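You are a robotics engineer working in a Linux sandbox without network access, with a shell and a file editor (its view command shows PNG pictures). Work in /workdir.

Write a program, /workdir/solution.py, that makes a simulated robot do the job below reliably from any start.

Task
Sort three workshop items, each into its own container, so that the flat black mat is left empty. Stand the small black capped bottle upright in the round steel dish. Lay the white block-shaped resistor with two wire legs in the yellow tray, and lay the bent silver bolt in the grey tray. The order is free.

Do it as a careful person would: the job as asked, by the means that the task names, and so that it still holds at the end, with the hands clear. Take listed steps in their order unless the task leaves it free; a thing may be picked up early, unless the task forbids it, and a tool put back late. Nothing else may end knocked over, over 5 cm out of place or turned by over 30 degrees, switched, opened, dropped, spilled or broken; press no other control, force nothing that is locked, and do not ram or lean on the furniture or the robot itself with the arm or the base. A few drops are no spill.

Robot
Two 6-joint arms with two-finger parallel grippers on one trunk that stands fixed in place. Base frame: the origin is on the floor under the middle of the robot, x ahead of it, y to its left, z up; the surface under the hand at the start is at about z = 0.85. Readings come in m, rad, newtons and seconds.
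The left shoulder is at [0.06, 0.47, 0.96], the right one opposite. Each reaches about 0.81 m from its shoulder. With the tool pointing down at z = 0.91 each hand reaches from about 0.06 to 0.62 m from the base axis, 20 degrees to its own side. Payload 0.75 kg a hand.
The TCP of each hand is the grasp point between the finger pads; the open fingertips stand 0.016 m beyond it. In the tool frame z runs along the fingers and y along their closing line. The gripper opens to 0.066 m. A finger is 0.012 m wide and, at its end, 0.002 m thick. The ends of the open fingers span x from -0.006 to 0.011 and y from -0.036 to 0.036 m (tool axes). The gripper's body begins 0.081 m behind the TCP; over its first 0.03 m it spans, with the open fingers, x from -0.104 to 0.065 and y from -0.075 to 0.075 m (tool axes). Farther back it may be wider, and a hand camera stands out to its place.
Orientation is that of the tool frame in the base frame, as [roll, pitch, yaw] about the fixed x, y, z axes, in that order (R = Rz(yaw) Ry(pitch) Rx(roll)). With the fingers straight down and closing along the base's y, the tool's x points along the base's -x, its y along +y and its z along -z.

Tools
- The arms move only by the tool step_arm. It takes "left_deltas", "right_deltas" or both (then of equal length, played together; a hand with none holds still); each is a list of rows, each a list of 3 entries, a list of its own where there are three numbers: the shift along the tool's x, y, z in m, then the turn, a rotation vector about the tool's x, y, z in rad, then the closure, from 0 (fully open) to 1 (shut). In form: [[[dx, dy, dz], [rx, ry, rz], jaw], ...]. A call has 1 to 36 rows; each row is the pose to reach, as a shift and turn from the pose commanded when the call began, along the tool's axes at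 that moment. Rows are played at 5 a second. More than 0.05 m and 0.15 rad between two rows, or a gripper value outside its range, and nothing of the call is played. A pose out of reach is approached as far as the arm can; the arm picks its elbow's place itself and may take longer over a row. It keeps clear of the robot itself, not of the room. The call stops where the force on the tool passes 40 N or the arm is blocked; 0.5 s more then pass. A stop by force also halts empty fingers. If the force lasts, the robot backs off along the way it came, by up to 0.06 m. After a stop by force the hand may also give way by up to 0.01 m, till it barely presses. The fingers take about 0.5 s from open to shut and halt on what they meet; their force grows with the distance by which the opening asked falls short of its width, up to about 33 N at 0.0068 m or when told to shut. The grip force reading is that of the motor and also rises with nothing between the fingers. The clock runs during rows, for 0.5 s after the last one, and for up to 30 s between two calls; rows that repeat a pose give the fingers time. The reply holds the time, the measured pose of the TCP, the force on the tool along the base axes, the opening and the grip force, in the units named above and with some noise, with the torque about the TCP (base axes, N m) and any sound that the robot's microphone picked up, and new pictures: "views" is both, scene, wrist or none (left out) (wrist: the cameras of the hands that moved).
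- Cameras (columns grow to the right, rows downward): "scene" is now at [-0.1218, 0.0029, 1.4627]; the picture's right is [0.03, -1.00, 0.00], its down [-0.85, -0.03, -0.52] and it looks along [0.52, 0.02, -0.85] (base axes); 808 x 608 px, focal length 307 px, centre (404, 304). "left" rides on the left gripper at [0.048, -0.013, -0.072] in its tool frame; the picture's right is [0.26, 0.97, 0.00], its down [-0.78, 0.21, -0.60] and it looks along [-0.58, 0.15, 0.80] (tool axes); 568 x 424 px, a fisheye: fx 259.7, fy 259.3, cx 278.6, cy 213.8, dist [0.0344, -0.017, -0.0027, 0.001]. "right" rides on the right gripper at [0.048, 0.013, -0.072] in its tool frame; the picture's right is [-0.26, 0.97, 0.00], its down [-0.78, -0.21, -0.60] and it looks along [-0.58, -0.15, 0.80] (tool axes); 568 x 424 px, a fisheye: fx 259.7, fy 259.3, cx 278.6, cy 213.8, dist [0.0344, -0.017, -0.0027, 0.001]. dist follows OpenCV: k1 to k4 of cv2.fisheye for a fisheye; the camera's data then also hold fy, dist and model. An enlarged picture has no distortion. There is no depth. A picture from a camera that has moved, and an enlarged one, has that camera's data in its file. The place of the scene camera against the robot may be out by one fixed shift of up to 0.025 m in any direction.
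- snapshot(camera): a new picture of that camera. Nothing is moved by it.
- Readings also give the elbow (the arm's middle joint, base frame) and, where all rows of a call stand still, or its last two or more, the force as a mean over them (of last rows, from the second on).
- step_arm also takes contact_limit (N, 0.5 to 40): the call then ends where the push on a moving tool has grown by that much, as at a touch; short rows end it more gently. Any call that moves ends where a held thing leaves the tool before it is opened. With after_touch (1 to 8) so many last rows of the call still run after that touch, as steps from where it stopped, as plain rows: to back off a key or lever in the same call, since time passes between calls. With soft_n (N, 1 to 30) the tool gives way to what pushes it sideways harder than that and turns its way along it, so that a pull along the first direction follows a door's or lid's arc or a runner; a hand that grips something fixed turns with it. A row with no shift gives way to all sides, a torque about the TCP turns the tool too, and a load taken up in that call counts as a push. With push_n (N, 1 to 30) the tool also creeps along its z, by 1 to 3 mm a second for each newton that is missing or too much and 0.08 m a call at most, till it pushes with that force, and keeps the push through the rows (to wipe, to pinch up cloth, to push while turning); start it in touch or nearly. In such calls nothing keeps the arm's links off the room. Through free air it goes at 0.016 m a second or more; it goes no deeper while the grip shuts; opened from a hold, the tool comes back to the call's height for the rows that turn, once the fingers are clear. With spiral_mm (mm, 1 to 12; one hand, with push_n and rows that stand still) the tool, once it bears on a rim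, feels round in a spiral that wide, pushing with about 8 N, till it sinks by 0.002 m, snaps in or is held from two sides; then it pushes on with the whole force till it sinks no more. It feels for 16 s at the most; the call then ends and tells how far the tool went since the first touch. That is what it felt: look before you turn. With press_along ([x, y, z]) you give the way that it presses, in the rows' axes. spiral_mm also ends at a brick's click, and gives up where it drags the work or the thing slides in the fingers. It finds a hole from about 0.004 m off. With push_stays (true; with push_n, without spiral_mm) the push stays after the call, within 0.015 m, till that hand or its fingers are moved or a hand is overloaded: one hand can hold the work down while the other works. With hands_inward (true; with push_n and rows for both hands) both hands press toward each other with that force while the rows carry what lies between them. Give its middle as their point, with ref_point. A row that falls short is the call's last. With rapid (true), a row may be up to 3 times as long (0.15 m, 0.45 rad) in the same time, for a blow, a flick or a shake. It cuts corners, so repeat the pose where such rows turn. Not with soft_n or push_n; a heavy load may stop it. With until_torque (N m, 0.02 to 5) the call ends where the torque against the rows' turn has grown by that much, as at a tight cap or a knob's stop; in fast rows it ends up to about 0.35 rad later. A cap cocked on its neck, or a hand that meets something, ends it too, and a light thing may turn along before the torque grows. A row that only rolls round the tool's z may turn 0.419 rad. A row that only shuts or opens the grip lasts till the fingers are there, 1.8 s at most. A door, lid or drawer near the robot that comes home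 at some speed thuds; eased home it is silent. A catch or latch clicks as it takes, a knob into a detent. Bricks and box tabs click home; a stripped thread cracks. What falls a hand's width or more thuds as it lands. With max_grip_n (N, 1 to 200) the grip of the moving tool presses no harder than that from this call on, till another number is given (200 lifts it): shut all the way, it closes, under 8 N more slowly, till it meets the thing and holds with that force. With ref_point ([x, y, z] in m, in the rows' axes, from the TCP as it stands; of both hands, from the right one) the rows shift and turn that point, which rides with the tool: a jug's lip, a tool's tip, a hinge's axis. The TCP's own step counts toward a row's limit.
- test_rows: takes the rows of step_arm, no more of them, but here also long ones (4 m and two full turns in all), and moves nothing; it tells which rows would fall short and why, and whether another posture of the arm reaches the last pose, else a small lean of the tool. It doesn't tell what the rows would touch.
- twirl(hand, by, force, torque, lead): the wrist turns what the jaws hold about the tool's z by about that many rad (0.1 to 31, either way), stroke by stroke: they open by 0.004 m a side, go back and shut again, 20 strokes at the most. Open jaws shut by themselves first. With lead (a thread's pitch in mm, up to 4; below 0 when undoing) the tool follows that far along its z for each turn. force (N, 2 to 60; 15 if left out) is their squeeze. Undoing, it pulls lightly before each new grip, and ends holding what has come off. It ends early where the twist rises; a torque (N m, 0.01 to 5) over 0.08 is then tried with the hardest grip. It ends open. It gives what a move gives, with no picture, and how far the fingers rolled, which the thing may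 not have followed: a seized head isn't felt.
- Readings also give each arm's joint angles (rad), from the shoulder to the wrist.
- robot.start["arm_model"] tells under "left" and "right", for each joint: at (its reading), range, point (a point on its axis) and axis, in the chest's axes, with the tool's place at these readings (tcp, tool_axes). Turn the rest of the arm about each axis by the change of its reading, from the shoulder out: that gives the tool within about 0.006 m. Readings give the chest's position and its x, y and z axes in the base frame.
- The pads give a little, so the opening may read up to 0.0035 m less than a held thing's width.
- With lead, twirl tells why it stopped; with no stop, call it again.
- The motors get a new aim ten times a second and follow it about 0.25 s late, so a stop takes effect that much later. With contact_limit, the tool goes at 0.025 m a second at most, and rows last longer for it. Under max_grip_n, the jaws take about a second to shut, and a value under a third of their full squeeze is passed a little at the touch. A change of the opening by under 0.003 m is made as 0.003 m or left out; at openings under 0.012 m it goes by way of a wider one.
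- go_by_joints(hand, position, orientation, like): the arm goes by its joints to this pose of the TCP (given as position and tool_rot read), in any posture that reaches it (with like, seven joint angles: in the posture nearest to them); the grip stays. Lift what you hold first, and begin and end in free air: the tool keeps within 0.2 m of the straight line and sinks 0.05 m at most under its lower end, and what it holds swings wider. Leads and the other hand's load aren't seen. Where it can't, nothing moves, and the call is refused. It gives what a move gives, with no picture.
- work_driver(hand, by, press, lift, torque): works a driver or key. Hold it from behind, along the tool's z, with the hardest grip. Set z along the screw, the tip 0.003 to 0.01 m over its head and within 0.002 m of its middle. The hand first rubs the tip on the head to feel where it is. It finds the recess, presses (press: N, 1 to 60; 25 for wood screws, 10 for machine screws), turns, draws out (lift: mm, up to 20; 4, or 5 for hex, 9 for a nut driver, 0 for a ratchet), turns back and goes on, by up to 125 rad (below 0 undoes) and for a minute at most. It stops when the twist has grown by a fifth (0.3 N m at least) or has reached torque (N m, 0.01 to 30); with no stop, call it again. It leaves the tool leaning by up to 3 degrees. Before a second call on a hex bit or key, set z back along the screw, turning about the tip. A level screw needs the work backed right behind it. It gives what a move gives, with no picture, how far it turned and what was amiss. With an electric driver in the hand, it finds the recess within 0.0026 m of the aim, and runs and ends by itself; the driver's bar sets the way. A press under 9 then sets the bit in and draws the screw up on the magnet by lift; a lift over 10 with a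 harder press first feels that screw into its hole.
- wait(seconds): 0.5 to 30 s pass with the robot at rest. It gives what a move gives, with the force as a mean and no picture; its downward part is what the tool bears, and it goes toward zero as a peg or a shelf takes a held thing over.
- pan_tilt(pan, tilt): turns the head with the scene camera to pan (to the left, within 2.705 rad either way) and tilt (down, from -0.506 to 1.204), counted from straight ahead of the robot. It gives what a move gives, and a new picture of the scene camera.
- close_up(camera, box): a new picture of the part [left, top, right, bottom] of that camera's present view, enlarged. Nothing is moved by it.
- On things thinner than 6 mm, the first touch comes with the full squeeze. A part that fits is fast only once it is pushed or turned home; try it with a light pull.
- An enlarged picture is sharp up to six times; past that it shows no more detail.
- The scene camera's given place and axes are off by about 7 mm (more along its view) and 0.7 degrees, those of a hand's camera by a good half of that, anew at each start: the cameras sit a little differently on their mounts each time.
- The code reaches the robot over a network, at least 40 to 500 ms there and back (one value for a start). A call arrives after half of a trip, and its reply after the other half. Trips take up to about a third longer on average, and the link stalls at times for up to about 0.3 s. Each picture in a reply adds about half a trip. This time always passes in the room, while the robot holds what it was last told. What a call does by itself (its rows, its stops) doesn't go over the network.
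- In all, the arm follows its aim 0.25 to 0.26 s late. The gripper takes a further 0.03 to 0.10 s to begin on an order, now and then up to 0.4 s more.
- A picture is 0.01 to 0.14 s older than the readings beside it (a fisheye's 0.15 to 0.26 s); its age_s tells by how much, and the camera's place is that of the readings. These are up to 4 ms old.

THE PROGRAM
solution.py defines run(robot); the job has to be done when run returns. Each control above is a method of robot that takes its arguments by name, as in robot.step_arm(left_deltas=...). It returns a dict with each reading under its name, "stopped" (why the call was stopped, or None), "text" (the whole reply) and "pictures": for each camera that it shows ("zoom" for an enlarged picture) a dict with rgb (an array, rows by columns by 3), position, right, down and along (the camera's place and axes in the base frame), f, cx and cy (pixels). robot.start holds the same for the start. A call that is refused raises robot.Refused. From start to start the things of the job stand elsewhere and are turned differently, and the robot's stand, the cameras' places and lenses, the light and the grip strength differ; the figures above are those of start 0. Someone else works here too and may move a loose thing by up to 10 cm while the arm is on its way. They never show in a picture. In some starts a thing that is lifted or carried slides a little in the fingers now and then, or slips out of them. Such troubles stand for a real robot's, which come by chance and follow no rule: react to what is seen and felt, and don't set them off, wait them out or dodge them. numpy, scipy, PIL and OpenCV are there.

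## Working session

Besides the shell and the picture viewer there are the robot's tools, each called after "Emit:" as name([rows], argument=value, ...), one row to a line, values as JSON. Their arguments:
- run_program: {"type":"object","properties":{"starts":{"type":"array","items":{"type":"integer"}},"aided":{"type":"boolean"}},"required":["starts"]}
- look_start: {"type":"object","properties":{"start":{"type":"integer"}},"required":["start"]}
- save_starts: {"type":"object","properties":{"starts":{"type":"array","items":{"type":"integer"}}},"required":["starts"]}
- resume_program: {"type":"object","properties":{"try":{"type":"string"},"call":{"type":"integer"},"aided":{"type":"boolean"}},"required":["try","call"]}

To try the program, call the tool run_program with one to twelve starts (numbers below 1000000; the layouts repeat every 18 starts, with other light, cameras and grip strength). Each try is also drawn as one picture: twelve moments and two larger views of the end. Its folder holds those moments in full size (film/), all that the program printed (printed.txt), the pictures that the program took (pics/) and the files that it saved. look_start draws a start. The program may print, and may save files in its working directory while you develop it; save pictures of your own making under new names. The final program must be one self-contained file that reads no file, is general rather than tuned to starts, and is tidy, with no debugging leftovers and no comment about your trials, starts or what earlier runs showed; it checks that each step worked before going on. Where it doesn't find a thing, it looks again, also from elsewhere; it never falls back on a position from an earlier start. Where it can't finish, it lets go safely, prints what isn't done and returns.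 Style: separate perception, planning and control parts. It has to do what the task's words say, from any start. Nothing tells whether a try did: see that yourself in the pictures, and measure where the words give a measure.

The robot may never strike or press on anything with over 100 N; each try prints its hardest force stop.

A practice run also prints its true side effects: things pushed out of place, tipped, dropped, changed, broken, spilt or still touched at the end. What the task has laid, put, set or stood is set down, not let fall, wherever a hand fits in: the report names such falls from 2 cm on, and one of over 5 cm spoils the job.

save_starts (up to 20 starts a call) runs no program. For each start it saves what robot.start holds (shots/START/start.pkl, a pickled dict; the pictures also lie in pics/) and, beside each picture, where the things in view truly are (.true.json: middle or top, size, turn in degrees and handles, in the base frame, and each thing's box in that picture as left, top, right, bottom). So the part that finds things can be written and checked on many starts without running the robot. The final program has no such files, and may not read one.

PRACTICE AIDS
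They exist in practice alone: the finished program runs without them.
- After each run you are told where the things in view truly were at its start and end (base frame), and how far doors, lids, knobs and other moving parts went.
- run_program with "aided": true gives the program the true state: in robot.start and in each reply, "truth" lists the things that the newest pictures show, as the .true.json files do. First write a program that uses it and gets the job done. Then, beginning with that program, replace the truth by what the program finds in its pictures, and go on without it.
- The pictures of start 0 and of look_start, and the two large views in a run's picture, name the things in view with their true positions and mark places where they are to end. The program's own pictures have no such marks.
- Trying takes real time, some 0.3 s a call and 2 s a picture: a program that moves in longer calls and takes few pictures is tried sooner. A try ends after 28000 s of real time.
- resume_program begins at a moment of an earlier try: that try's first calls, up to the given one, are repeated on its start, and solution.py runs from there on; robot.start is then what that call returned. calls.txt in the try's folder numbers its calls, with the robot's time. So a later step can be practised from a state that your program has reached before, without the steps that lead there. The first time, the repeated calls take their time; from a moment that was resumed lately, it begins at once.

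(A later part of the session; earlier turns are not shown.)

```bash
cd /workdir; cat src/p6_plan.py src/p7_ctl.py src/p8_task.py
```

```text
# ---------------------------------------------------------------------------------------------------
# Planning
# ---------------------------------------------------------------------------------------------------

EASY_SPAN, LONGEST_SPAN = 0.56, 0.585
HOVER = 0.02
RELAY_COST = 3.0


class Linkage:
    """An arm's geometry. Joints: waist, upper arm from upright, elbow bend, forearm roll, wrist pitch and roll."""
    LOWEST = np.array([-2.9, -1.5, 0.4, -2.9, 0.3, -2.85])
    HIGHEST = np.array([2.9, 1.3, 2.8, 2.9, 2.08, 2.85])

    def __init__(self, model, chest):
        shoulder, elbow, wrist = np.array(model["point"])[[1, 3, 5]]
        self.shoulder = shoulder + chest
        self.upper, self.fore, self.hand = length(elbow - shoulder), length(wrist - elbow), length(model["tcp"] - wrist)

    def wrist(self, pose):
        return pose.p - self.hand * pose.R[:, 2] - self.shoulder

    def pose(self, joints):
        upper = yawed(joints[0]) @ pitched(joints[1])
        fore = upper @ pitched(joints[2])
        tool = fore @ Rotation.from_euler("ZYZ", joints[3:]).as_matrix()
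        return Pose(self.shoulder + self.upper * upper[:, 2] + self.fore * fore[:, 2] + self.hand * tool[:, 2], tool)

    def joints(self, pose):
        wrist = self.wrist(pose)
        bend = np.arccos(np.clip((wrist @ wrist - self.upper ** 2 - self.fore ** 2) / (2 * self.upper * self.fore), -1, 1))
        waist = np.arctan2(wrist[1], wrist[0])
        lift = (np.arctan2(length(wrist[:2]), wrist[2])
                - np.arctan2(self.fore * np.sin(bend), self.upper + self.fore * np.cos(bend)))
        rest = (yawed(waist) @ pitched(lift + bend)).T @ pose.R
        return np.r_[waist, lift, bend, Rotation.from_matrix(rest).as_euler("ZYZ")]

    def within_reach(self, pose):
        """The pose, drawn toward the shoulder if it lies too far out."""
        wrist = self.wrist(pose)
        room = np.sqrt(max((LONGEST_SPAN + 0.006) ** 2 - wrist[2] ** 2, 0))
        return pose.shifted(np.r_[wrist[:2] * min(room / length(wrist[:2]) - 1, 0), 0])

    def strain(self, pose):
        """The cost of holding the tool like this; infinite out of reach."""
        span = length(self.wrist(pose))
        if span > LONGEST_SPAN:
            return np.inf
        joints = self.joints(pose)
        if np.any(joints < self.LOWEST) or np.any(joints > self.HIGHEST):
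            return np.inf
        return (max(span - EASY_SPAN, 0) / 0.02) ** 2 + 0.25 * (joints[5] / 2.5) ** 4


@dataclass
class Grasp:
    hand: str
    item: Item
    seen: Sighting
    tool: Pose             # in the frame of the thing as it is seen
    cost: float

    @property
    def shape(self):
        """The thing's shape once it has been set down."""
        return self.item.shapes[0] if self.seen.shape.righted else self.seen.shape

    @property
    def hold(self):
        """The tool in the frame of that shape."""
        return self.seen.shape.righted.inverse() @ self.tool if self.seen.shape.righted else self.tool


@dataclass
class Target:
    holder: Holder         # None for a stop on the way, from where the other hand takes over
    pose: Pose
    cost: float


class Planner:
    """Chooses how to move one item, weighing reach, lean of the tool and room for the fingers."""

    def __init__(self, linkages, scene, item):
        self.linkages, self.scene, self.item = linkages, scene, item
        self.terrain = Terrain(scene, item)

    def _crowding(self, points):
        return (min(self.terrain.gap(self.terrain.wary, points) + 0.0005, 0) / 0.003) ** 2

    def _tool_cost(self, hand, tool, opening, rise):
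        strain = sum(self.linkages[hand].strain(tool.raised(height)) for height in (0, rise)) / 2
        if strain == np.inf:
            return strain
        lean = np.arccos(np.clip(-tool.R[2, 2], -1, 1))
        return strain + (lean / 0.6) ** 2 + self._crowding(tool.apply(gripper_points(opening)))

    def grasps(self):
        seen = self.scene.seen[self.item]
        pitches = np.radians(np.arange(-60, 61, 6))
        rolls = np.radians([0, -5, 5, -10, 10] if seen.shape.period and not seen.shape.righted else [0])
        fingers, outline = np.vstack(finger_parts(self.item.opening)), self._outline(seen.shape)
        for site, flip, pitch, roll in itertools.product(seen.shape.sites, (0, np.pi), pitches, rolls):
            axes = site.R @ yawed(flip) @ turn([roll, 0, 0]) @ pitched(pitch) @ TOOL_DOWN
            tool = Pose(site.p - axes @ FINGERTIP, axes)
            tool = tool.raised(site.p[2] - tool.apply(fingers)[:, 2].min())
            x, y, _ = (tool.inverse().apply(outline) - FINGERTIP).T
            hidden = np.mean((x < 0) & (np.abs(y) > self.item.width))
            for hand in self.linkages:
                cost = 2 * hidden + (roll / 0.14) ** 2 + self._tool_cost(hand, seen.pose @ tool, self.item.opening,
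                                                            seen.shape.height + HOVER - site.p[2])
                if cost < np.inf:
                    yield Grasp(hand, self.item, seen, tool, cost)

    def _outline(self, shape):
        return np.vstack([filled(part) for part in shape.parts])

    def home_targets(self, shape):
        """Places in the item's container, near its middle and along its length."""
        holder, outline = self.item.home, self._outline(shape)
        middle = self.scene.seen[holder].pose.raised(holder.floor_z - BENCH_Z)
        if not shape.period:
            return [Target(holder, Pose.flat(*middle.p, yaw), 0.0) for yaw in np.arange(0, 2 * np.pi, np.pi / 12)]
        targets = []
        for flip in (0, np.pi):
            poses = [(middle @ Pose.flat(x, y, 0, flip + yaw), (x * x + y * y) / 0.012 ** 2 + (yaw / 0.3) ** 2)
                     for x, y, yaw in itertools.product(np.arange(-3, 4) * 0.003, np.arange(-3, 4) * 0.003,
                                                        np.arange(-2, 3) * 0.1)]
            options = [Target(holder, pose, cost + self._crowding(pose.apply(outline))) for pose, cost in poses]
            targets += sorted(options, key=lambda target: target.cost)[:10]
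        return targets

    def relay_targets(self, shape, hand):
        """Free places on the bench from where the other hand reaches the item."""
        other = next(linkage for name, linkage in self.linkages.items() if name != hand)
        outline, room = self._outline(shape), cylinder(shape.radius + 0.005, 0, 0)
        room = np.vstack([room * share for share in np.linspace(0, 1, 6)])
        spots = []
        for x, y in itertools.product(np.arange(0.22, 0.46, 0.01), np.arange(-0.12, 0.121, 0.01)):
            place = np.array([x, y, BENCH_Z])
            if self.terrain.gap(self.terrain.wide, place + room) > -0.005 and self.scene.is_bench(place + room):
                spans = [length((place - linkage.shoulder)[:2]) for linkage in (other, self.linkages[hand])]
                spots.append((sum(max(span - 0.5, 0) ** 2 for span in spans) / 0.07 ** 2, place))
        return [Target(None, Pose.flat(*place, yaw), RELAY_COST + cost)
                for cost, place in sorted(spots, key=lambda spot: spot[0])[:2]
                for yaw in np.arange(0, 2 * np.pi, np.pi / 6)]

    def _placing_cost(self, grasp, target):
        rise = (target.holder.shape.height if target.holder else 0) + HOVER
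        return target.cost + self._tool_cost(grasp.hand, target.pose @ grasp.hold, release_opening(self.item), rise)

    def best(self, grasps):
        """The cheapest pair of a grasp and a target, or None."""
        targets, least, choice = {}, np.inf, None
        for grasp in sorted(grasps, key=lambda grasp: grasp.cost):
            if grasp.cost >= least:
                break
            if grasp.hand not in targets:
                targets[grasp.hand] = self.home_targets(grasp.shape) + self.relay_targets(grasp.shape, grasp.hand)
            for target in targets[grasp.hand]:
                if grasp.cost + target.cost < least and (cost := grasp.cost + self._placing_cost(grasp, target)) < least:
                    least, choice = cost, (grasp, target)
        return choice

    def route(self, hand, start, goal, points):
        """Tool poses from start to goal that keep the points (in the tool frame) above all in between."""
        linkage = self.linkages[hand]
        poses = straight_route(linkage, start, goal)
        needed = np.array([pose.p[2] + max(0.015 - self.terrain.gap(self.terrain.wide, pose.apply(points)), 0)
                           for pose in poses])
        heights = np.minimum(np.maximum.accumulate(needed), np.maximum.accumulate(needed[::-1])[::-1])
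        return [start, *(pose.raised(height - pose.p[2]) for pose, height in zip(poses, heights)), goal]


def release_opening(item):
    return item.width + 0.012


def straight_route(linkage, start, goal):
    """Tool poses along the straight line, turning as the wrist's joints allow."""
    first, last = linkage.joints(start), linkage.joints(goal)
    count = 2 + int(max(start.distance(goal) / 0.015, np.abs(last - first).max() / 0.1))
    return [Pose(start.p + share * (goal.p - start.p), linkage.pose(first + share * (last - first)).R)
            for share in np.linspace(0, 1, count)]


# ---------------------------------------------------------------------------------------------------
# Control
# ---------------------------------------------------------------------------------------------------

class Friction:
    """How far each joint's command has to lead the joint before it moves, backward and forward."""

    def __init__(self, linkage):
        self.linkage = linkage
        self.learned = np.zeros((2, 6))

    def lead(self, joints, forward):
        lever = length(self.linkage.wrist(self.linkage.pose(joints))[:2]) - 0.45
        usual = np.array([[-2.3, -37 - 81 * lever, -14, -1.5, -3, -3], [2.3, -5.5 - 41 * lever, -0.5, 1.5, 3, 3]])
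        return (usual / 1000 + self.learned)[forward.astype(int), np.arange(6)]

    def learn(self, joints, forward, moved, lead):
        """Takes in the lead at which the joints that were to move have come to rest."""
        surprise = np.clip(lead - self.lead(joints, forward), -0.012, 0.012) * moved
        self.learned += np.where([~forward, forward], 0.9, 0.4) * surprise


class Arm:
    """One arm with its gripper. Poses are true ones; the readings are off by a bias that pictures reveal."""

    def __init__(self, robot, hand):
        self.robot, self.hand = robot, hand
        self.linkage = Linkage(robot.start["arm_model"][hand], robot.start["chest position"])
        self.friction = Friction(self.linkage)
        self.bias = Pose.flat(0, 0, 0)
        self._read(robot.start)
        self.command, self.asked_opening = self.reading, self.opening

    def _read(self, reply):
        self.reply = reply
        self.reading = Pose(np.array(reply[self.hand + "_position"]),
                            Rotation.from_euler("xyz", reply[self.hand + "_tool_rot"]).as_matrix())
        self.opening = reply[self.hand + "_opening"]
        self.lift = reply.get(self.hand + "_mean force", reply[self.hand + "_wrist_force"])[2]

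    @property
    def pose(self):
        return Pose(self.reading.p + self.bias.p, self.bias.R @ self.reading.R)

    def is_at(self, pose):
        self.bias = Pose(pose.p - self.reading.p, pose.R @ self.reading.R.T)

    def _as_read(self, pose):
        return self.linkage.within_reach(Pose(pose.p - self.bias.p, self.bias.R.T @ pose.R))

    def _play(self, commands, **options):
        """Plays commanded poses as rows; tells whether all of them were played."""
        jaw = float(np.clip(1 - self.asked_opening / FULL_OPENING, 0, 1))
        steps = [self.command.inverse() @ command for command in commands]
        rows = [[step.p.tolist(), turn_vector(step.R).tolist(), jaw] for step in steps]
        self._read(self.robot.step_arm(**{self.hand + "_deltas": rows}, **options))
        cut_short = bool(self.reply["stopped"]) or "is now the measured" in self.reply["text"]
        self.command = self.reading if cut_short else commands[-1]
        return not cut_short

    def _schedule(self, poses, pace):
        """Joint angles for each row along the poses, starting and ending gently."""
        corners = np.array([self.linkage.joints(pose) for pose in (self.reading, *map(self._as_read, poses))])
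        corners[1:] = np.clip(corners[1:], Linkage.LOWEST - 0.1, Linkage.HIGHEST + 0.1)
        ends = [self.linkage.pose(joints) for joints in corners]
        way = np.cumsum([0] + [max(a.distance(b) / pace, a.angle(b) / 0.1, 1e-6) for a, b in itertools.pairwise(ends)])
        count = int(np.ceil(way[-1])) + (2 if way[-1] > 1 else 0)
        speeds = np.minimum(np.minimum(np.arange(count) + 1, count - np.arange(count)) / 3, 1)
        marks = np.cumsum(np.r_[0, speeds]) / speeds.sum() * way[-1]
        return np.array([np.interp(marks, way, column) for column in corners.T]).T

    def move(self, *poses, pace=0.022, learn=True, **options):
        """Goes through the poses, each joint led by what its friction takes; tells whether it got to the end."""
        path = self._schedule(poses, pace)
        lead = self.linkage.joints(self.command) - path[0]
        anchor, forward, moved, commands = path[0].copy(), np.zeros(6, bool), np.zeros(6, bool), []
        for joints in path[1:]:
            going = np.abs(joints - anchor) > 0.0012
            forward = np.where(going, joints > anchor, forward)
            anchor, moved = np.where(going, joints, anchor), moved | going
            lead = np.where(moved, self.friction.lead(joints, forward), lead)
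            commands.append(self.linkage.pose(joints + lead))
        commands += commands[-1:] * 2
        while commands:
            batch, commands = (commands, []) if len(commands) <= 30 else (commands[:26], commands[26:])
            if not self._play(batch, **{key: value for key, value in options.items() if key != "views" or not commands}):
                return False
        if learn:
            joints = self.linkage.joints(self.reading)
            self.friction.learn(joints, forward, moved, self.linkage.joints(self.command) - joints)
        return True

    def lower(self, pose):
        """Creeps straight down to the pose's height, ending early at a touch; tells whether it touched."""
        free = min(max(self.lift, 4.0), 8.0)
        for _ in range(8):
            left = self.pose.p[2] - pose.p[2]
            if left < 0.0005:
                break
            if not self.move(self.pose.raised(-min(0.7 * left + 0.0003, 0.003)), pace=0.002) or self.lift > free + 5:
                return True
        return False

    def set_opening(self, opening, **options):
        self.asked_opening = opening
        self._play([self.command] * 4, **options)

    def hold_still(self, **options):
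        self._play([self.command], **options)

    def go_by_joints(self, pose):
        """Also makes sure of the commanded pose, which is not among the readings."""
        orientation = Rotation.from_matrix(pose.R).as_euler("xyz").tolist()
        self._read(self.robot.go_by_joints(hand=self.hand, position=pose.p.tolist(), orientation=orientation))
        self.command = pose


class HandCamera:
    """Takes pictures with an arm's camera and corrects the arm's pose by them."""

    def __init__(self, arm):
        self.arm, self.mount = arm, None

    def calibrate(self):
        arm = self.arm
        view = View(arm.robot.close_up(camera=arm.hand, box=[150, 90, 410, 285])["pictures"]["zoom"])
        self.mount = fit_mount(view.at(arm.reading.inverse() @ view.pose), arm.opening)
        return self.mount is not None

    def look(self, bench):
        arm = self.arm
        view = View(arm.robot.snapshot(camera=arm.hand)["pictures"][arm.hand]).at(self.mount)
        view = without_gripper(view, arm.opening)
        placed = bench.place(view.at(arm.pose @ self.mount), (0.02, 0.07))
        if placed:
            arm.is_at(placed.pose @ self.mount.inverse())
        return view.at(arm.pose @ self.mount)


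class HeadCamera:
    """Takes sharp, wide pictures of the bench, always from the same place."""

    def __init__(self, robot):
        self.robot, self.pose = robot, None
        self.whole = View(robot.pan_tilt(pan=0.0, tilt=0.9)["pictures"]["scene"])

    def look(self):
        half = np.array([0.37, 0.2775]) * self.whole.focal
        middles = self.whole.project(WORK_CENTRE - [0.03, 0, 0]) + np.outer([-0.5, 0, 0.5], [self.whole.focal[0], 0])
        boxes = np.rint(np.c_[middles - half, middles + half]).astype(int).tolist()
        view = stitch([View(self.robot.close_up(camera="scene", box=box)["pictures"]["zoom"]) for box in boxes])
        if self.pose is None:
            mat = surest(candidates(view, MAT.shape, WORK_CENTRE, WORK_HALF))
            self.pose = true_head_view(view, mat.pose).pose if mat else view.pose
        return view.at(self.pose)


# ---------------------------------------------------------------------------------------------------
# Task
# ---------------------------------------------------------------------------------------------------

SIDES = {"left": 1, "right": -1}


class Job:
    def __init__(self, robot):
        self.arms = {hand: Arm(robot, hand) for hand in SIDES}
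        self.cameras = {hand: HandCamera(arm) for hand, arm in self.arms.items()}
        self.linkages = {hand: arm.linkage for hand, arm in self.arms.items()}
        for arm in self.arms.values():
            self.park(arm)
        self.head = HeadCamera(robot)
        self.scene = Scene(self.head.look())
        self.bench = BenchMap(self.scene.view)

    def park(self, arm, planner=None):
        rest = Pose(np.array([0.27, 0.52 * SIDES[arm.hand], 1.1]), TOOL_DOWN)
        if planner:
            arm.move(*planner.route(arm.hand, arm.pose, rest, gripper_points(arm.opening)), pace=0.028)
        else:
            arm.move(*straight_route(arm.linkage, arm.pose, rest), pace=0.028)
        arm.go_by_joints(arm.reading)

    def calibrate(self, arm):
        camera = self.cameras[arm.hand]
        for x, y in ((0.27, 0.44), (0.24, 0.38), (0.3, 0.5)):
            if camera.mount:
                return
            arm.move(Pose(np.array([x, y * SIDES[arm.hand], 1.0]), TOOL_DOWN))
            if camera.calibrate():
                camera.look(self.bench)
        if not camera.mount:
            raise Trouble("the fingers can't be made out")

    def travel(self, arm, planner, goal, points):
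        for _ in range(3):
            if arm.move(*planner.route(arm.hand, arm.pose, goal, points)):
                return
            if arm.asked_opening == 0:
                self.check_hold(arm, planner.item)
        raise Trouble("the arm is held up")

    def check_hold(self, arm, item):
        if not item.width - 0.005 < arm.opening < item.width + 0.004:
            raise Trouble(f"the {item.name} is not held")

    def come_down(self, arm, aim, heights):
        """Lowers the tool toward the pose that aim() gives, from height to height, aiming anew at each."""
        for height in heights:
            for _ in range(3):
                goal = aim()
                if length((goal.p - arm.pose.p)[:2]) < 0.0035 and goal.angle(arm.pose) < 0.06:
                    break
                arm.move(goal.raised(arm.pose.p[2] - goal.p[2]), pace=0.008)
            if height and not arm.move(goal.raised(height), pace=0.008):
                raise Trouble("the hand was stopped on its way down")
        return goal

    def pick(self, arm, planner, grasp):
        item, seen = grasp.item, grasp.seen

        def aim():
            nonlocal seen
            view = self.cameras[arm.hand].look(self.bench)
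            seen = follow(self.scene.without_walls(view, item).without(self.scene.parts_except(item)), seen)
            if not seen or seen.pose.distance(grasp.seen.pose) > 0.012:
                raise Trouble(f"the {item.name} is no longer where it was")
            return seen.pose @ grasp.tool

        clear = seen.shape.height - grasp.tool.apply(FINGERTIP)[2]
        arm.asked_opening = item.opening
        self.travel(arm, planner, (seen.pose @ grasp.tool).raised(clear + HOVER), gripper_points(item.opening))
        goal = self.come_down(arm, aim, (clear + 0.006, 0.005, 0))
        arm.lower(goal.raised(0.0005))
        arm.set_opening(0.0)
        self.check_hold(arm, item)
        self.cameras[arm.hand].look(self.bench)
        arm.move(arm.pose.raised(0.02), pace=0.008)
        self.check_hold(arm, item)
        self.cameras[arm.hand].look(self.bench)

    def place(self, arm, planner, grasp, target):
        item, holder = grasp.item, target.holder
        held = [grasp.hold.inverse().apply(filled(part)) for part in grasp.shape.parts]
        goal = target.pose @ grasp.hold
        clear = BENCH_Z + holder.shape.height - target.pose.p[2] if holder else 0.0

        def aim():
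            self.check_hold(arm, item)
            view = self.cameras[arm.hand].look(self.bench).without([arm.pose.apply(part) for part in held], 6)
            if holder and arm.pose.p[2] > goal.p[2] + clear:
                seen = follow(view, self.scene.seen[holder])
                if not seen or seen.pose.distance(self.scene.seen[holder].pose) > 0.008:
                    print("holder moved?")
            return goal

        self.travel(arm, planner, goal.raised(clear + HOVER), np.vstack([gripper_points(item.width), *held]))
        self.come_down(arm, aim, (clear + 0.006, 0.006, 0))
        if arm.lower(goal.raised(0.0012)):
            arm.move(arm.pose.raised(0.001))
        self.check_hold(arm, item)
        arm.set_opening(release_opening(item))
        arm.move(arm.pose.raised(grasp.shape.height + 0.01), pace=0.008)
        self.cameras[arm.hand].look(self.bench)

    def transfer(self, item):
        planner = Planner(self.linkages, self.scene, item)
        choice = planner.best(planner.grasps())
        if not choice:
            raise Trouble(f"the {item.name} is out of reach")
        grasp, target = choice
        arm = self.arms[grasp.hand]
        try:
            self.calibrate(arm)
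            self.pick(arm, planner, grasp)
            self.place(arm, planner, grasp, target)
        finally:
            if arm.asked_opening == 0:
                arm.set_opening(item.opening)
            arm.move(arm.pose.raised(0.04), pace=0.01)
            self.park(arm, Planner(self.linkages, self.scene, None))

    def do(self):
        for _ in range(7):
            left = [item for item in ITEMS if not self.scene.is_home(item) and self.scene.seen[item]]
            if not left:
                break
            try:
                self.transfer(left[0])
            except Trouble as trouble:
                print(trouble)
            self.scene.update(self.head.look())
        print("not home:", [item.name for item in ITEMS if not self.scene.is_home(item)])


def run(robot):
    Job(robot).do()
```

```bash
cd /workdir; cat dev/rec.py dev/s.py dev/lib.py dev/ed.py dev/v1.py
```

```text
# ---- development recorder (not part of the final program) ----
import pickle, traceback, time
np.set_printoptions(suppress=True, precision=1, linewidth=200)
LOG, EV, TXT, TRUTH = [], [], [], {}
def note(*a): TXT.append('[%d %.0fs] ' % (len(LOG) - 1, NOW[0]) + ' '.join(str(x) for x in a))
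NOW = [0.0]
class Proxy:
    def __init__(s, robot):
        s._r = robot; s.start = robot.start; s.Refused = robot.Refused; LOG.append(robot.start)
    def __getattr__(s, name):
        def call(**k):
            try: r = getattr(s._r, name)(**k)
            except s.Refused as e:
                note('REFUSED', name, e); raise
            LOG.append(dict(r, call=name, args=k)); NOW[0] = r.get('time_s', NOW[0])
            for t in r.get('truth', []):
                if 'centre' in t and t['name'] in ('flux bottle', 'bent bolt', 'power resistor', 'parts tray', 'scrap tray', 'steel parts dish'):
                    o = TRUTH.get(t['name'])
                    if o is None or length(np.subtract(o['centre'], t['centre'])) > 0.0012 or abs(o['yaw'] - t['yaw']) > 1.5 or abs(o['tilt'] - t['tilt']) > 1.5:
                        note('   truth', t['name'], t['centre'], 'yaw', t['yaw'], 'tilt', t['tilt'], t['foot_top_z']); TRUTH[t['name']] = t
            if r.get('stopped') or 'is now the measured' in r.get('text', ''): note('STOP', r['stopped'], '|', r['text'].split('time_s')[0][:260].replace('\n', ' '))
            if 'sound' in r.get('text', '').lower(): note('SOUND', [l for l in r['text'].split('\n') if 'sound' in l.lower()])
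            return r
        return call
def hook(owner, name):
    def deco(f):
        old = owner[name] if isinstance(owner, dict) else getattr(owner, name)
        new = lambda *a, **k: f(old, *a, **k)
        owner.__setitem__(name, new) if isinstance(owner, dict) else setattr(owner, name, new)
    return deco
def P(p): return (np.array(p) * 1e3).round(1)
def T(pose): return (pose.p.copy(), pose.R.copy())
@hook(Arm, 'move')
def _(old, s, *poses, **k):
    ok = old(s, *poses, **k); g = poses[-1]
    note(' move', s.hand[0], 'tip', P(g.apply(FINGERTIP)), 'err', P(s.pose.p - g.p), '%.1fdeg' % np.degrees(s.pose.angle(g)), 'F', np.array(s.reply[s.hand + '_wrist_force']).round(), 'op %.1f' % (s.opening * 1e3), '' if ok else 'CUT')
    return ok
@hook(Arm, 'set_opening')
def _(old, s, o, **k):
    old(s, o, **k); note(' grip', s.hand[0], o, '-> %.1f' % (s.opening * 1e3), s.reply[s.hand + '_grip_force'], 'tip', P(s.pose.apply(FINGERTIP)))
@hook(BenchMap, 'place')
def _(old, s, v, sp):
    r = old(s, v, sp)
    if r is None: note('PLACE FAILED')
    return r
@hook(HandCamera, 'look')
def _(old, s, *a, **k):
    b = s.arm.pose; v = old(s, *a, **k); a = s.arm
    note(' look', a.hand[0], 'tip', P(a.pose.apply(FINGERTIP)), 'shift', P(a.pose.apply(FINGERTIP) - b.apply(FINGERTIP)), '%.1fdeg' % np.degrees(b.angle(a.pose)), 'bias', P(a.bias.p), np.degrees(turn_vector(a.bias.R)))
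    EV.append(('look', len(LOG) - 1, a.hand, T(v.pose), T(a.pose), a.opening)); return v
@hook(HandCamera, 'calibrate')
def _(old, s):
    r = old(s); note(' mount', s.mount and P(s.mount.p)); return r
@hook(globals(), 'follow')
def _(old, v, s):
    r = old(v, s); q = r or sharpen(v, s)
    if v.fisheye is not None or r is None: note('  follow', '' if r else 'LOST', '%.2f' % q.score, 'shift', P(q.pose.p - s.pose.p)[:2], '%.1fdeg' % np.degrees(wrap(q.pose.yaw - s.pose.yaw)))
    EV.append(('follow', len(LOG) - 1, key(s.shape), T(s.pose), T(q.pose), q.score)); return r
def key(shape):
    for t in (MAT, *CONTAINERS):
        if t.shape is shape: return (t.name, 0)
    for t in ITEMS:
        if shape in t.shapes: return (t.name, t.shapes.index(shape))
@hook(Scene, 'update')
def _(old, s, v):
    old(s, v); EV.append(('scene', len(LOG) - 1, T(v.pose), {k.name: q and (key(q.shape), T(q.pose), q.score) for k, q in s.seen.items()}))
    note('SCENE', '; '.join(k.name.split()[0] + (' -' if q is None else ' %d %.2f %s y%.0f' % (key(q.shape)[1], q.score, P(q.pose.p).round().astype(int), np.degrees(q.pose.yaw))) for k, q in s.seen.items()), 'home', [s.is_home(i) for i in ITEMS])
@hook(Planner, 'best')
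def _(old, s, gs):
    c = old(s, gs)
    if c:
        g, t = c; tool = g.seen.pose @ g.tool
        note('PLAN', s.item.name, g.hand, 'cost %.2f %.2f' % (g.cost, s._placing_cost(g, t)), 'lean %.0f roll %.0f' % (np.degrees(np.arccos(min(1, -tool.R[2, 2]))), np.degrees(np.arcsin(tool.R[2, 1]))), t.holder and t.holder.name, P(t.pose.p), 'y%.0f' % np.degrees(t.pose.yaw))
        EV.append(('plan', len(LOG) - 1, key(g.shape), g.hand, T(g.hold), T(t.pose)))
    return c
_tinit = Trouble.__init__
Trouble.__init__ = lambda s, *a: (note('TROUBLE', *a), _tinit(s, *a))[1]
_run = run
def run(robot):
    try: _run(Proxy(robot))
    except BaseException:
        note(traceback.format_exc()); raise
    finally:
        open('dev.txt', 'w').write('\n'.join(TXT) + '\n')
        for r in LOG:
            r['pictures'] = {c: dict({k: v for k, v in p.items() if k != 'rgb'}, png=cv2.imencode('.png', p['rgb'])[1]) for c, p in r.get('pictures', {}).items()}
        pickle.dump(LOG, open('log.pkl', 'wb')); pickle.dump(EV, open('ev.pkl', 'wb'))
import sys,glob,re
# short digest of runs: python s.py <run number or prefix> [regex]
pat=re.compile(sys.argv[2] if len(sys.argv)>2 else r'PLAN|TROUBLE|STOP|SOUND|LOST|REFUSED|Error|CUT|line ')
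for d in sorted(glob.glob('/workdir/runs/'+sys.argv[1]+'*')):
    try: L=open(d+'/dev.txt').read().split('\n')
    except FileNotFoundError: print(d,'no log'); continue
    print('==',d.split('/')[-1],'fails',sum('PLACE FAILED' in l for l in L),'looks',sum(' look ' in l for l in L))
    for l in L:
        if pat.search(l): print(l[:210])
import glob,sys,types
_src=''.join(open(f).read() for f in sorted(glob.glob('/workdir/src/p*.py')))
open('/tmp/sol_mod.py','w').write(_src)
sys.path.insert(0,'/tmp'); sys.dont_write_bytecode=True
from sol_mod import *
from data import load
import pickle,time
from PIL import Image
np.set_printoptions(suppress=True,precision=2,linewidth=200)
def truth(LOG):
    T={}
    for r in LOG[:12]:
        for t in r.get('truth',[]):
            if 'centre' in t or t['name'] not in T: T[t['name']]=t
    return T
def tpos(t): return np.array(t.get('centre',t.get('top')))
def draw(img,view,s,col=(0,255,0),scale=1,off=(0,0)):
    for part in s.shape.parts:
        px=(view.project(s.pose.apply(part))+0.5-off)*scale-0.5
        cv2.polylines(img,[cv2.convexHull(np.rint(px*16).astype(np.int32))],True,col,1,cv2.LINE_AA,shift=4)
def crop(view,sights,c,w,h,scale):
    u=view.project(c); x0,y0=int(u[0]-w/2),int(u[1]-h/2)
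    im=np.array(Image.fromarray(view.rgb).crop((x0,y0,x0+w,y0+h)).resize((int(w*scale),int(h*scale)),Image.BICUBIC))
    for s in sights: draw(im,view,s,scale=scale,off=(x0,y0))
    return im
def sheet(ims,cols,path='/tmp/a.png'):
    h=max(i.shape[0] for i in ims); w=max(i.shape[1] for i in ims)
    W=np.zeros((h*((len(ims)+cols-1)//cols),w*cols,3),np.uint8)
    for k,i in enumerate(ims):
        if i.ndim==2: i=np.dstack([i]*3)
        W[(k//cols)*h:(k//cols)*h+i.shape[0],(k%cols)*w:(k%cols)*w+i.shape[1]]=i
    Image.fromarray(W).save(path)
class Run:
    def __init__(s,d):
        s.d=d if '/' in d else sorted(glob.glob('/workdir/runs/*_start'+d))[-1]
        s.LOG=load(s.d); s.EV=pickle.load(open(s.d+'/ev.pkl','rb'))
        s.looks={e[1]:e for e in s.EV if e[0]=='look'}; s.scenes=[e for e in s.EV if e[0]=='scene']
    def head(s,k=0):
        e=s.scenes[k]; return stitch([View(s.LOG[i]['pictures']['zoom']) for i in range(e[1]-2,e[1]+1)]).at(Pose(*e[2]))
    def raw(s,i): return View(next(iter(s.LOG[i]['pictures'].values())))
    def view(s,i):
        _,_,h,cam,tool,op=s.looks[i]; cam,tool=Pose(*cam),Pose(*tool)
        return without_gripper(s.raw(i).at(tool.inverse()@cam),op).at(cam)
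    def tool(s,i): return Pose(*s.looks[i][4])
    def seen(s,name,k=0):
        q=s.scenes[k][3][name]; return q and Sighting(shape_of(q[0]),Pose(*q[1]),q[2])
def finger_masks(op): return [np.vstack([f,f[-4:]+[0.03,0,0]]) for f in finger_parts(op)]
def shape_of(k):
    t=next(t for t in (MAT,*CONTAINERS,*ITEMS) if t.name==k[0]); return t.shapes[k[1]] if hasattr(t,'shapes') else t.shape
def label(im,t):
    im=np.ascontiguousarray(im); cv2.putText(im,str(t),(4,16),cv2.FONT_HERSHEY_SIMPLEX,0.55,(0,255,255),2); return im
def masked(v):
    im=v.rgb.copy(); cv2.drawContours(im,cv2.findContours(v.clear,cv2.RETR_LIST,cv2.CHAIN_APPROX_NONE)[0],-1,(0,255,0),1); return im
def sub(f,a,b):
    f='/workdir/src/'+f if '/' not in f else f
    s=open(f).read(); assert s.count(a)==1,(f,a,s.count(a)); open(f,'w').write(s.replace(a,b))
def between(f,a,b,new):
    """replace from the start of a up to (not including) b"""
    f='/workdir/src/'+f if '/' not in f else f
    s=open(f).read(); assert s.count(a)==1,(f,a,s.count(a)); i=s.index(a); j=s.index(b,i+1) if b else len(s); open(f,'w').write(s[:i]+new+s[j:])
from lib import *
R=Run(sys.argv[1]); ims=[]
for i in map(int,sys.argv[2:]):
    ims.append(label(cv2.resize(masked(R.view(i)) if i in R.looks else R.raw(i).rgb,(426,318),interpolation=cv2.INTER_AREA),i))
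sheet(ims,3)
```

```bash
cd /workdir; cat runs/006_start38/dev.txt | cut -c1-200 | head -90
```

```text
[1 5s]    truth flux bottle [0.45, -0.02, 0.887] yaw -90.0 tilt 0 [0.859, 0.914]
[1 5s]    truth power resistor [0.387, -0.034, 0.863] yaw 164.0 tilt 0 [0.859, 0.868]
[1 5s]    truth bent bolt [0.4, -0.085, 0.863] yaw -90.0 tilt 0 [0.857, 0.868]
[1 5s]    truth parts tray [0.348, -0.193, 0.86] yaw -104.0 tilt 0 [0.85, 0.87]
[1 5s]    truth scrap tray [0.35, -0.324, 0.86] yaw -60.0 tilt 0 [0.85, 0.87]
[1 5s]  move l tip [ 266.3  520.  1084. ] err [-2.2  1.8 -0.1] 1.1deg F [ -8.  -4. -11.] op 66.1 
[3 9s]  move r tip [ 266.3 -520.  1084. ] err [ 0.8 -1.5  2.9] 1.3deg F [ 5. -0. -5.] op 66.1 
[8 11s] SCENE black 0 0.85 [419 -58 850] y180; steel 0 0.88 [368 127 850] y0; yellow 0 0.92 [ 358 -201  850] y76; grey 0 0.86 [ 361 -332  850] y120; bottle 0 0.64 [459 -28 859] y0; bolt 0 0.72 [410 -9
[8 11s] PLAN bottle left cost 0.76 0.76 lean 30 roll 0 steel dish [367.6 127.  864. ] y0
[9 21s]    truth steel parts dish [0.36, 0.136, 0.871] yaw 40.0 tilt 0 [0.85, 0.892]
[9 21s]  move l tip [266.3 440.  984. ] err [1.1 1.2 1.6] 0.4deg F [1. 2. 8.] op 66.1 
[10 21s]  mount [ 48.9  -8.  -71.1]
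[11 21s]  look l tip [271.9 430.1 983.3] shift [  4.5 -11.1  -2.3] 4.0deg bias [  5.4 -10.7  -2.5] [-1.   3.2  2.1]
[12 28s]  move l tip [459.  -28.4 938. ] err [-2.5 -0.6 -1.5] 0.3deg F [-14.  19.  -4.] op 62.1 
[13 28s]  look l tip [465.7 -14.6 933.3] shift [ 9.3 14.4 -3.2] 2.0deg bias [14.7  3.1 -5.6] [1.  3.2 2.1]
[13 28s]   follow  0.54 shift [-0.7  0.4] 0.0deg
[14 30s]  move l tip [458.3 -28.  933.4] err [-1.2 -0.4 -4.9] 0.4deg F [ 5. -5.  7.] op 62.1 
[15 30s]  look l tip [457.9 -27.8 928.5] shift [0.8 0.5 0. ] 0.1deg bias [15.5  3.6 -5.6] [0.9 3.1 2.1]
[15 30s]   follow  0.56 shift [-0.1  0.2] 0.0deg
[16 32s]  move l tip [458.2 -27.7 924. ] err [ 0.3 -0.1  1.6] 0.3deg F [ 5. -5.  6.] op 62.1 
[17 32s]  look l tip [458.6 -28.4 925.5] shift [ 0.  -0.6 -0.1] 0.0deg bias [15.6  3.  -5.7] [1.  3.1 2.1]
[17 32s]   follow  0.55 shift [-0.2 -0.4] 0.0deg
[18 35s]  move l tip [458.  -28.1 882.6] err [-0.5 -0.7 -0.3] 0.4deg F [ 2. -3.  6.] op 62.1 
[19 35s]  look l tip [458.  -28.8 882.8] shift [0.5 0.1 0.4] 0.1deg bias [16.1  3.1 -5.3] [1.1 3.  2.1]
[19 35s]   follow  0.62 shift [ 0.7 -0.5] 0.0deg
[20 38s]  move l tip [458.  -28.8 879.8] err [-0.2  0.   0.4] 0.1deg F [ 3. -3.  5.] op 62.1 
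[21 39s]  move l tip [457.8 -28.8 878.5] err [ 0.4 -0.4 -0.9] 0.0deg F [ 2. -3.  5.] op 62.1 
[22 41s]    truth flux bottle [0.449, -0.021, 0.887] yaw -90.0 tilt 0 [0.859, 0.914]
[22 41s]  grip l 0.0 -> 33.9 27.7 tip [458.4 -29.2 877.3]
[23 41s]  look l tip [458.4 -29.2 877.4] shift [ 0.  -0.   0.2] 0.1deg bias [16.1  3.  -5.2] [1.1 3.1 2.2]
[24 43s]    truth flux bottle [0.449, -0.023, 0.902] yaw -90.0 tilt 0 [0.874, 0.93]
[24 43s]  move l tip [458.4 -29.2 897.4] err [-0.2 -1.6 -3.9] 0.4deg F [ -3.   2. -10.] op 33.9 
[25 43s]  look l tip [458.  -31.1 892.8] shift [-0.1 -0.3 -0.7] 0.1deg bias [16.   2.7 -5.8] [1.1 3.1 2.3]
[26 46s]    truth flux bottle [0.356, 0.131, 0.917] yaw -91.0 tilt 2 [0.888, 0.945]
[26 46s]    truth steel parts dish [0.324, 0.217, 0.871] yaw 40.0 tilt 0 [0.85, 0.892]
[26 46s]  move l tip [367.6 127.  930.6] err [-3.4 -2.6  0.4] 0.2deg F [  9. -16.  -2.] op 33.6 
[27 46s]  look l tip [362.7 124.1 930.7] shift [-1.6 -0.2 -0.4] 0.4deg bias [14.4  2.5 -6.2] [0.8 3.4 2.1]
[27 46s]   follow LOST 0.24 shift [-8. 17.] 0.0deg
[28 48s]    truth flux bottle [0.36, 0.134, 0.917] yaw -91.0 tilt 2 [0.888, 0.945]
[28 48s]    truth steel parts dish [0.324, 0.219, 0.871] yaw 42.0 tilt 0 [0.85, 0.892]
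[28 48s]  move l tip [367.6 127.  930.7] err [-0.6  0.6  0. ] 0.2deg F [-9.  9. -3.] op 33.6 
[29 48s]  look l tip [367.  127.5 930.8] shift [-0.1  0.   0.2] 0.1deg bias [14.4  2.6 -6.1] [0.7 3.3 2.1]
[29 48s]   follow LOST 0.21 shift [-7.1 17. ] 0.0deg
[30 50s]    truth flux bottle [0.362, 0.135, 0.902] yaw -90.0 tilt 2 [0.873, 0.931]
[30 50s]  move l tip [367.6 127.  916.6] err [ 0.8  0.8 -0.5] 0.3deg F [ 0. -2.  6.] op 33.6 
[31 50s]  look l tip [368.5 128.  916.3] shift [0.1 0.2 0.2] 0.1deg bias [14.4  2.7 -5.9] [0.8 3.2 2.2]
[31 50s]   follow LOST 0.22 shift [10.3 17. ] 0.0deg
[32 53s]    truth flux bottle [0.363, 0.134, 0.878] yaw -90.0 tilt 2 [0.85, 0.907]
[32 53s]  move l tip [367.6 127.  888.6] err [ 1.  -0.   3.7] 0.5deg F [-0. -2. 10.] op 33.6 
[33 53s]  look l tip [368.6 126.3 892.6] shift [-0.  -0.5  0.3] 0.4deg bias [14.4  2.1 -5.6] [1.1 3.2 2.3]
[34 55s]  move l tip [368.6 126.3 889.6] err [ 0.6 -1.   2.7] 0.5deg F [ 1. -1. 12.] op 33.6 
[35 57s]    truth flux bottle [0.364, 0.132, 0.878] yaw -90.0 tilt 1 [0.85, 0.906]
[35 57s]  move l tip [369.3 125.2 889.4] err [ 0.6 -1.   3. ] 0.6deg F [ 0. -1. 15.] op 33.6 
[36 58s]  move l tip [370.  124.1 893.4] err [-0.1 -0.1 -0.2] 0.1deg F [  2.  -2. -10.] op 33.6 
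[37 59s]  grip l 0.048 -> 47.6 0.0 tip [369.8 123.6 893.6]
[38 62s]  move l tip [369.8 123.6 962.6] err [-0.5  0.2 -1.9] 0.3deg F [ -0.  -1. -11.] op 47.6 
[39 62s]  look l tip [369.1 124.1 959.5] shift [-0.2  0.2 -1.2] 0.5deg bias [14.3  2.4 -6.8] [0.8 3.5 2. ]
[40 65s]  move l tip [369.1 124.1 999.5] err [-0.2  0.3 -1.7] 0.2deg F [ 0. -1. -9.] op 47.6 
[41 70s]  move l tip [ 266.3  520.  1084. ] err [ 1.8 -0.4 -0.9] 0.5deg F [ -7.  -5. -10.] op 47.6 
[45 71s]   follow LOST 0.14 shift [-17.  17.] 0.0deg
[45 71s] SCENE black 0 0.91 [418 -58 850] y180; steel 0 0.92 [331 209 850] y0; yellow 0 0.92 [ 358 -201  850] y76; grey 0 0.86 [ 361 -332  850] y120; bottle 0 0.69 [372 123 850] y0; bolt 0 0.71 [411 -
[45 71s] PLAN bottle left cost 0.00 0.00 lean 0 roll 0 steel dish [331.3 209.4 864. ] y0
[46 86s]  move l tip [371.8 123.  929. ] err [3.4 3.2 1.2] 0.6deg F [-12.  15.  -4.] op 61.8 
[47 86s]  look l tip [372.4 126.5 936.9] shift [-2.9  0.2  6.7] 0.6deg bias [11.3  2.4 -0.1] [1.2 3.1 2.2]
[47 86s]   follow  0.49 shift [ 0.9 -0.6] 0.0deg
[48 87s]  move l tip [372.7 122.4 936.9] err [-1.1 -0.9 -0.3] 0.2deg F [-13.  14.  -3.] op 61.8 
[49 87s]  look l tip [371.6 121.  936.6] shift [ 0.1 -0.4 -0. ] 0.2deg bias [11.5  2.  -0.1] [1.2 3.1 2. ]
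[49 87s]   follow  0.44 shift [0.1 0. ] 0.0deg
[50 90s]  move l tip [372.8 122.4 915. ] err [-1.   2.3 -2. ] 0.7deg F [ 2. -3.  6.] op 61.8 
[51 90s]  look l tip [371.8 124.8 913.4] shift [0.1 0.1 0.4] 0.1deg bias [11.6  2.1  0.3] [1.2 3.2 2.1]
[51 90s]   follow  0.55 shift [ 0.4 -0.2] 0.0deg
[52 93s]  move l tip [373.2 122.2 871. ] err [ 1.3  1.2 -0.6] 0.3deg F [ 0. -2.  6.] op 61.8 
[53 93s]  look l tip [374.4 123.6 871.2] shift [-0.   0.2  0.9] 0.3deg bias [11.6  2.2  1.1] [1.3 3.4 2.2]
[53 93s]   follow  0.58 shift [0.  0.3] 0.0deg
[54 95s]  move l tip [374.4 123.6 868.2] err [ 0.2 -0.1 -0.1] 0.1deg F [-0. -2.  5.] op 61.8 
[55 96s]  move l tip [374.6 123.6 866.7] err [ 0.  -0.2  0.1] 0.0deg F [ 1. -1.  5.] op 61.8 
[56 98s]    truth flux bottle [0.366, 0.133, 0.878] yaw -90.0 tilt 0 [0.85, 0.905]
[56 98s]  grip l 0.0 -> 33.9 27.8 tip [375.7 122.8 866.6]
[57 98s]  look l tip [375.6 122.9 866.3] shift [-0.1  0.1 -0.3] 0.2deg bias [11.5  2.3  0.8] [1.3 3.2 2.2]
[58 100s]    truth flux bottle [0.367, 0.131, 0.899] yaw -90.0 tilt 1 [0.871, 0.927]
[58 100s]  move l tip [375.6 122.9 886.3] err [ 0.7 -1.2  2.1] 0.8deg F [  0.   2. -10.] op 33.9 
[59 100s]  look l tip [376.8 121.5 887.5] shift [ 0.4 -0.  -0.8] 0.2deg bias [12.   2.3 -0.1] [1.2 3.5 2.2]
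[60 103s]    truth flux bottle [0.318, 0.22, 0.938] yaw -90.0 tilt 1 [0.91, 0.966]
[60 103s]  move l tip [331.3 209.4 928. ] err [-1.9  1.4 -1.5] 0.8deg F [ 11. -13.  -1.] op 33.9 
[61 103s]  look l tip [327.6 208.3 925.4] shift [-1.6 -2.5 -1.1] 0.4deg bias [10.3 -0.2 -1.2] [1.2 3.1 2.4]
[61 103s]   follow  0.85 shift [0.  0.4] 0.0deg
[62 104s]    truth flux bottle [0.321, 0.221, 0.938] yaw -90.0 tilt 1 [0.91, 0.966]
[62 104s]  move l tip [331.3 209.4 925.4] err [-0.5 -0.2  0.2] 0.3deg F [ 10. -13.   0.] op 33.9 
[63 104s]  look l tip [331.1 208.8 925.1] shift [ 0.3 -0.4 -0.5] 0.1deg bias [10.6 -0.6 -1.7] [1.1 3.2 2.5]
[63 104s]   follow  0.81 shift [0.4 0.2] 0.0deg
```

```bash
cd /workdir; grep -n "SCENE\|PLAN\|TROUBLE\|truth power\|LOST" runs/006_start40/dev.txt | cut -c1-330 | head -40; echo; grep -n -B3 -A3 "LOST\|shift \[ *-\?[1-9][0-9]\.. .*\] [-0-9.]*deg$" runs/006_start36/dev.txt runs/006_start39/dev.txt | cut -c14-200 | head -40
```

```text
2:[1 5s]    truth power resistor [0.425, -0.025, 0.863] yaw -90.0 tilt 0 [0.859, 0.868]
9:[8 11s] SCENE black 0 0.86 [473 -52 850] y179; steel 0 0.92 [442 201 850] y0; yellow 0 0.91 [ 514 -245  850] y82; grey 0 0.90 [ 402 -307  850] y117; bottle 0 0.66 [514 -23 859] y0; bolt 0 0.68 [465 -85 859] y2; resistor 0 0.48 [438 -27 859] y90 home [False, False, False]
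10:[8 11s] PLAN bottle left cost 1.19 1.10 lean 36 roll 0 steel dish [441.7 200.9 864. ] y0
62:[46 74s] SCENE black 0 0.92 [473 -52 850] y179; steel 0 0.81 [442 201 850] y0; yellow 0 0.91 [ 514 -245  850] y82; grey 0 0.90 [ 402 -307  850] y117; bottle 0 0.73 [442 199 864] y0; bolt 0 0.67 [465 -85 859] y2; resistor 0 0.47 [438 -27 859] y90 home [True, False, False]
63:[46 74s] PLAN bolt right cost 0.59 0.06 lean 8 roll 5 grey tray [ 401.6 -307.3  852. ] y117
80:[59 99s]    truth power resistor [0.427, -0.022, 0.863] yaw -90.0 tilt 0 [0.859, 0.868]
111:[81 130s] SCENE black 0 0.94 [476 -48 850] y179; steel 0 0.81 [442 201 850] y0; yellow 0 0.90 [ 514 -245  850] y82; grey 0 0.89 [ 401 -307  850] y117; bottle 0 0.73 [442 199 864] y0; bolt 0 0.60 [ 401 -306  852] y119; resistor 0 0.50 [440 -24 859] y90 home [True, True, False]
112:[81 130s] PLAN resistor right cost 0.38 0.37 lean 12 roll 0 yellow tray [ 514.1 -244.7  852. ] y-104
113:[82 142s]    truth power resistor [0.51, -0.046, 0.863] yaw -86.0 tilt 0 [0.859, 0.868]
116:[83 142s]   follow LOST 0.06 shift [ 13. -16.] 12.7deg
117:[83 142s] TROUBLE the resistor is no longer where it was
120:[89 152s] SCENE black 0 0.94 [476 -48 850] y179; steel 0 0.81 [442 201 850] y0; yellow 0 0.90 [ 514 -245  850] y82; grey 0 0.90 [ 401 -307  850] y117; bottle 0 0.73 [442 199 864] y0; bolt 0 0.60 [ 401 -306  852] y119; resistor 0 0.40 [522 -49 859] y95 home [True, True, False]
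121:[89 152s] PLAN resistor right cost 1.31 0.84 lean 24 roll 5 yellow tray [ 514.1 -244.6  852. ] y76
133:[98 173s]    truth power resistor [0.508, -0.045, 0.864] yaw -85.0 tilt 3 [0.858, 0.869]
136:[100 176s]    truth power resistor [0.509, -0.044, 0.88] yaw -85.0 tilt 4 [0.875, 0.886]
139:[102 179s]    truth power resistor [0.504, -0.239, 0.893] yaw -105.0 tilt 6 [0.887, 0.899]
143:[104 182s]    truth power resistor [0.502, -0.243, 0.879] yaw -104.0 tilt 5 [0.874, 0.884]
147:[106 184s]    truth power resistor [0.501, -0.24, 0.861] yaw -104.0 tilt 4 [0.855, 0.866]
150:[108 186s]    truth power resistor [0.5, -0.24, 0.858] yaw -104.0 tilt 4 [0.852, 0.863]
152:[109 188s]    truth power resistor [0.501, -0.24, 0.857] yaw -104.0 tilt 4 [0.852, 0.863]
159:[114 194s]    truth power resistor [0.501, -0.239, 0.856] yaw -104.0 tilt 0 [0.852, 0.861]
165:[122 205s] SCENE black 0 0.96 [481 -47 850] y180; steel 0 0.81 [442 201 850] y0; yellow 0 0.89 [ 515 -244  850] y82; grey 0 0.90 [ 401 -307  850] y117; bottle 0 0.73 [442 199 864] y0; bolt 0 0.60 [ 401 -306  852] y119; resistor 0 0.35 [400 179 864] y75 home [True, True, False]
166:[122 205s] PLAN resistor left cost 58.45 5.36 lean 12 roll -10 None [340. -60. 850.] y-120
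173:[126 219s] TROUBLE the resistor is no longer where it was
176:[132 228s] SCENE black 0 0.96 [481 -47 850] y180; steel 0 0.81 [442 201 850] y0; yellow 0 0.89 [ 515 -244  850] y82; grey 0 0.90 [ 401 -307  850] y117; bottle 0 0.73 [442 199 864] y0; bolt 0 0.60 [ 401 -306  852] y119; resistor 0 0.40 [402 178 864] y68 home [True, True, False]
177:[132 228s] PLAN resistor left cost 53.16 5.38 lean 12 roll -10 None [340. -60. 850.] y180
180:[134 240s]   follow LOST 0.21 shift [  3.9 -14. ] -3.7deg
181:[134 240s] TROUBLE the resistor is no longer where it was
184:[140 250s] SCENE black 0 0.96 [481 -47 850] y180; steel 0 0.81 [442 201 850] y0; yellow 0 0.89 [ 515 -244  850] y82; grey 0 0.90 [ 401 -307  850] y118; bottle 0 0.73 [442 199 864] y0; bolt 0 0.60 [ 401 -306  852] y119; resistor 0 0.35 [400 179 864] y75 home [True, True, False]
185:[140 250s] PLAN resistor left cost 58.45 5.36 lean 12 roll -10 None [340. -60. 850.] y-120
189:[142 262s] TROUBLE the resistor is no longer where it was
192:[148 271s] SCENE black 0 0.96 [481 -47 850] y180; steel 0 0.81 [442 201 850] y0; yellow 0 0.89 [ 515 -244  850] y82; grey 0 0.90 [ 401 -307  850] y117; bottle 0 0.73 [442 199 864] y0; bolt 0 0.59 [ 401 -306  852] y119; resistor 0 0.40 [402 178 864] y66 home [True, True, False]
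```

```bash
cd /workdir/dev; python v1.py 38 19 23 25 27 31 59
```

```text
(no output)
```

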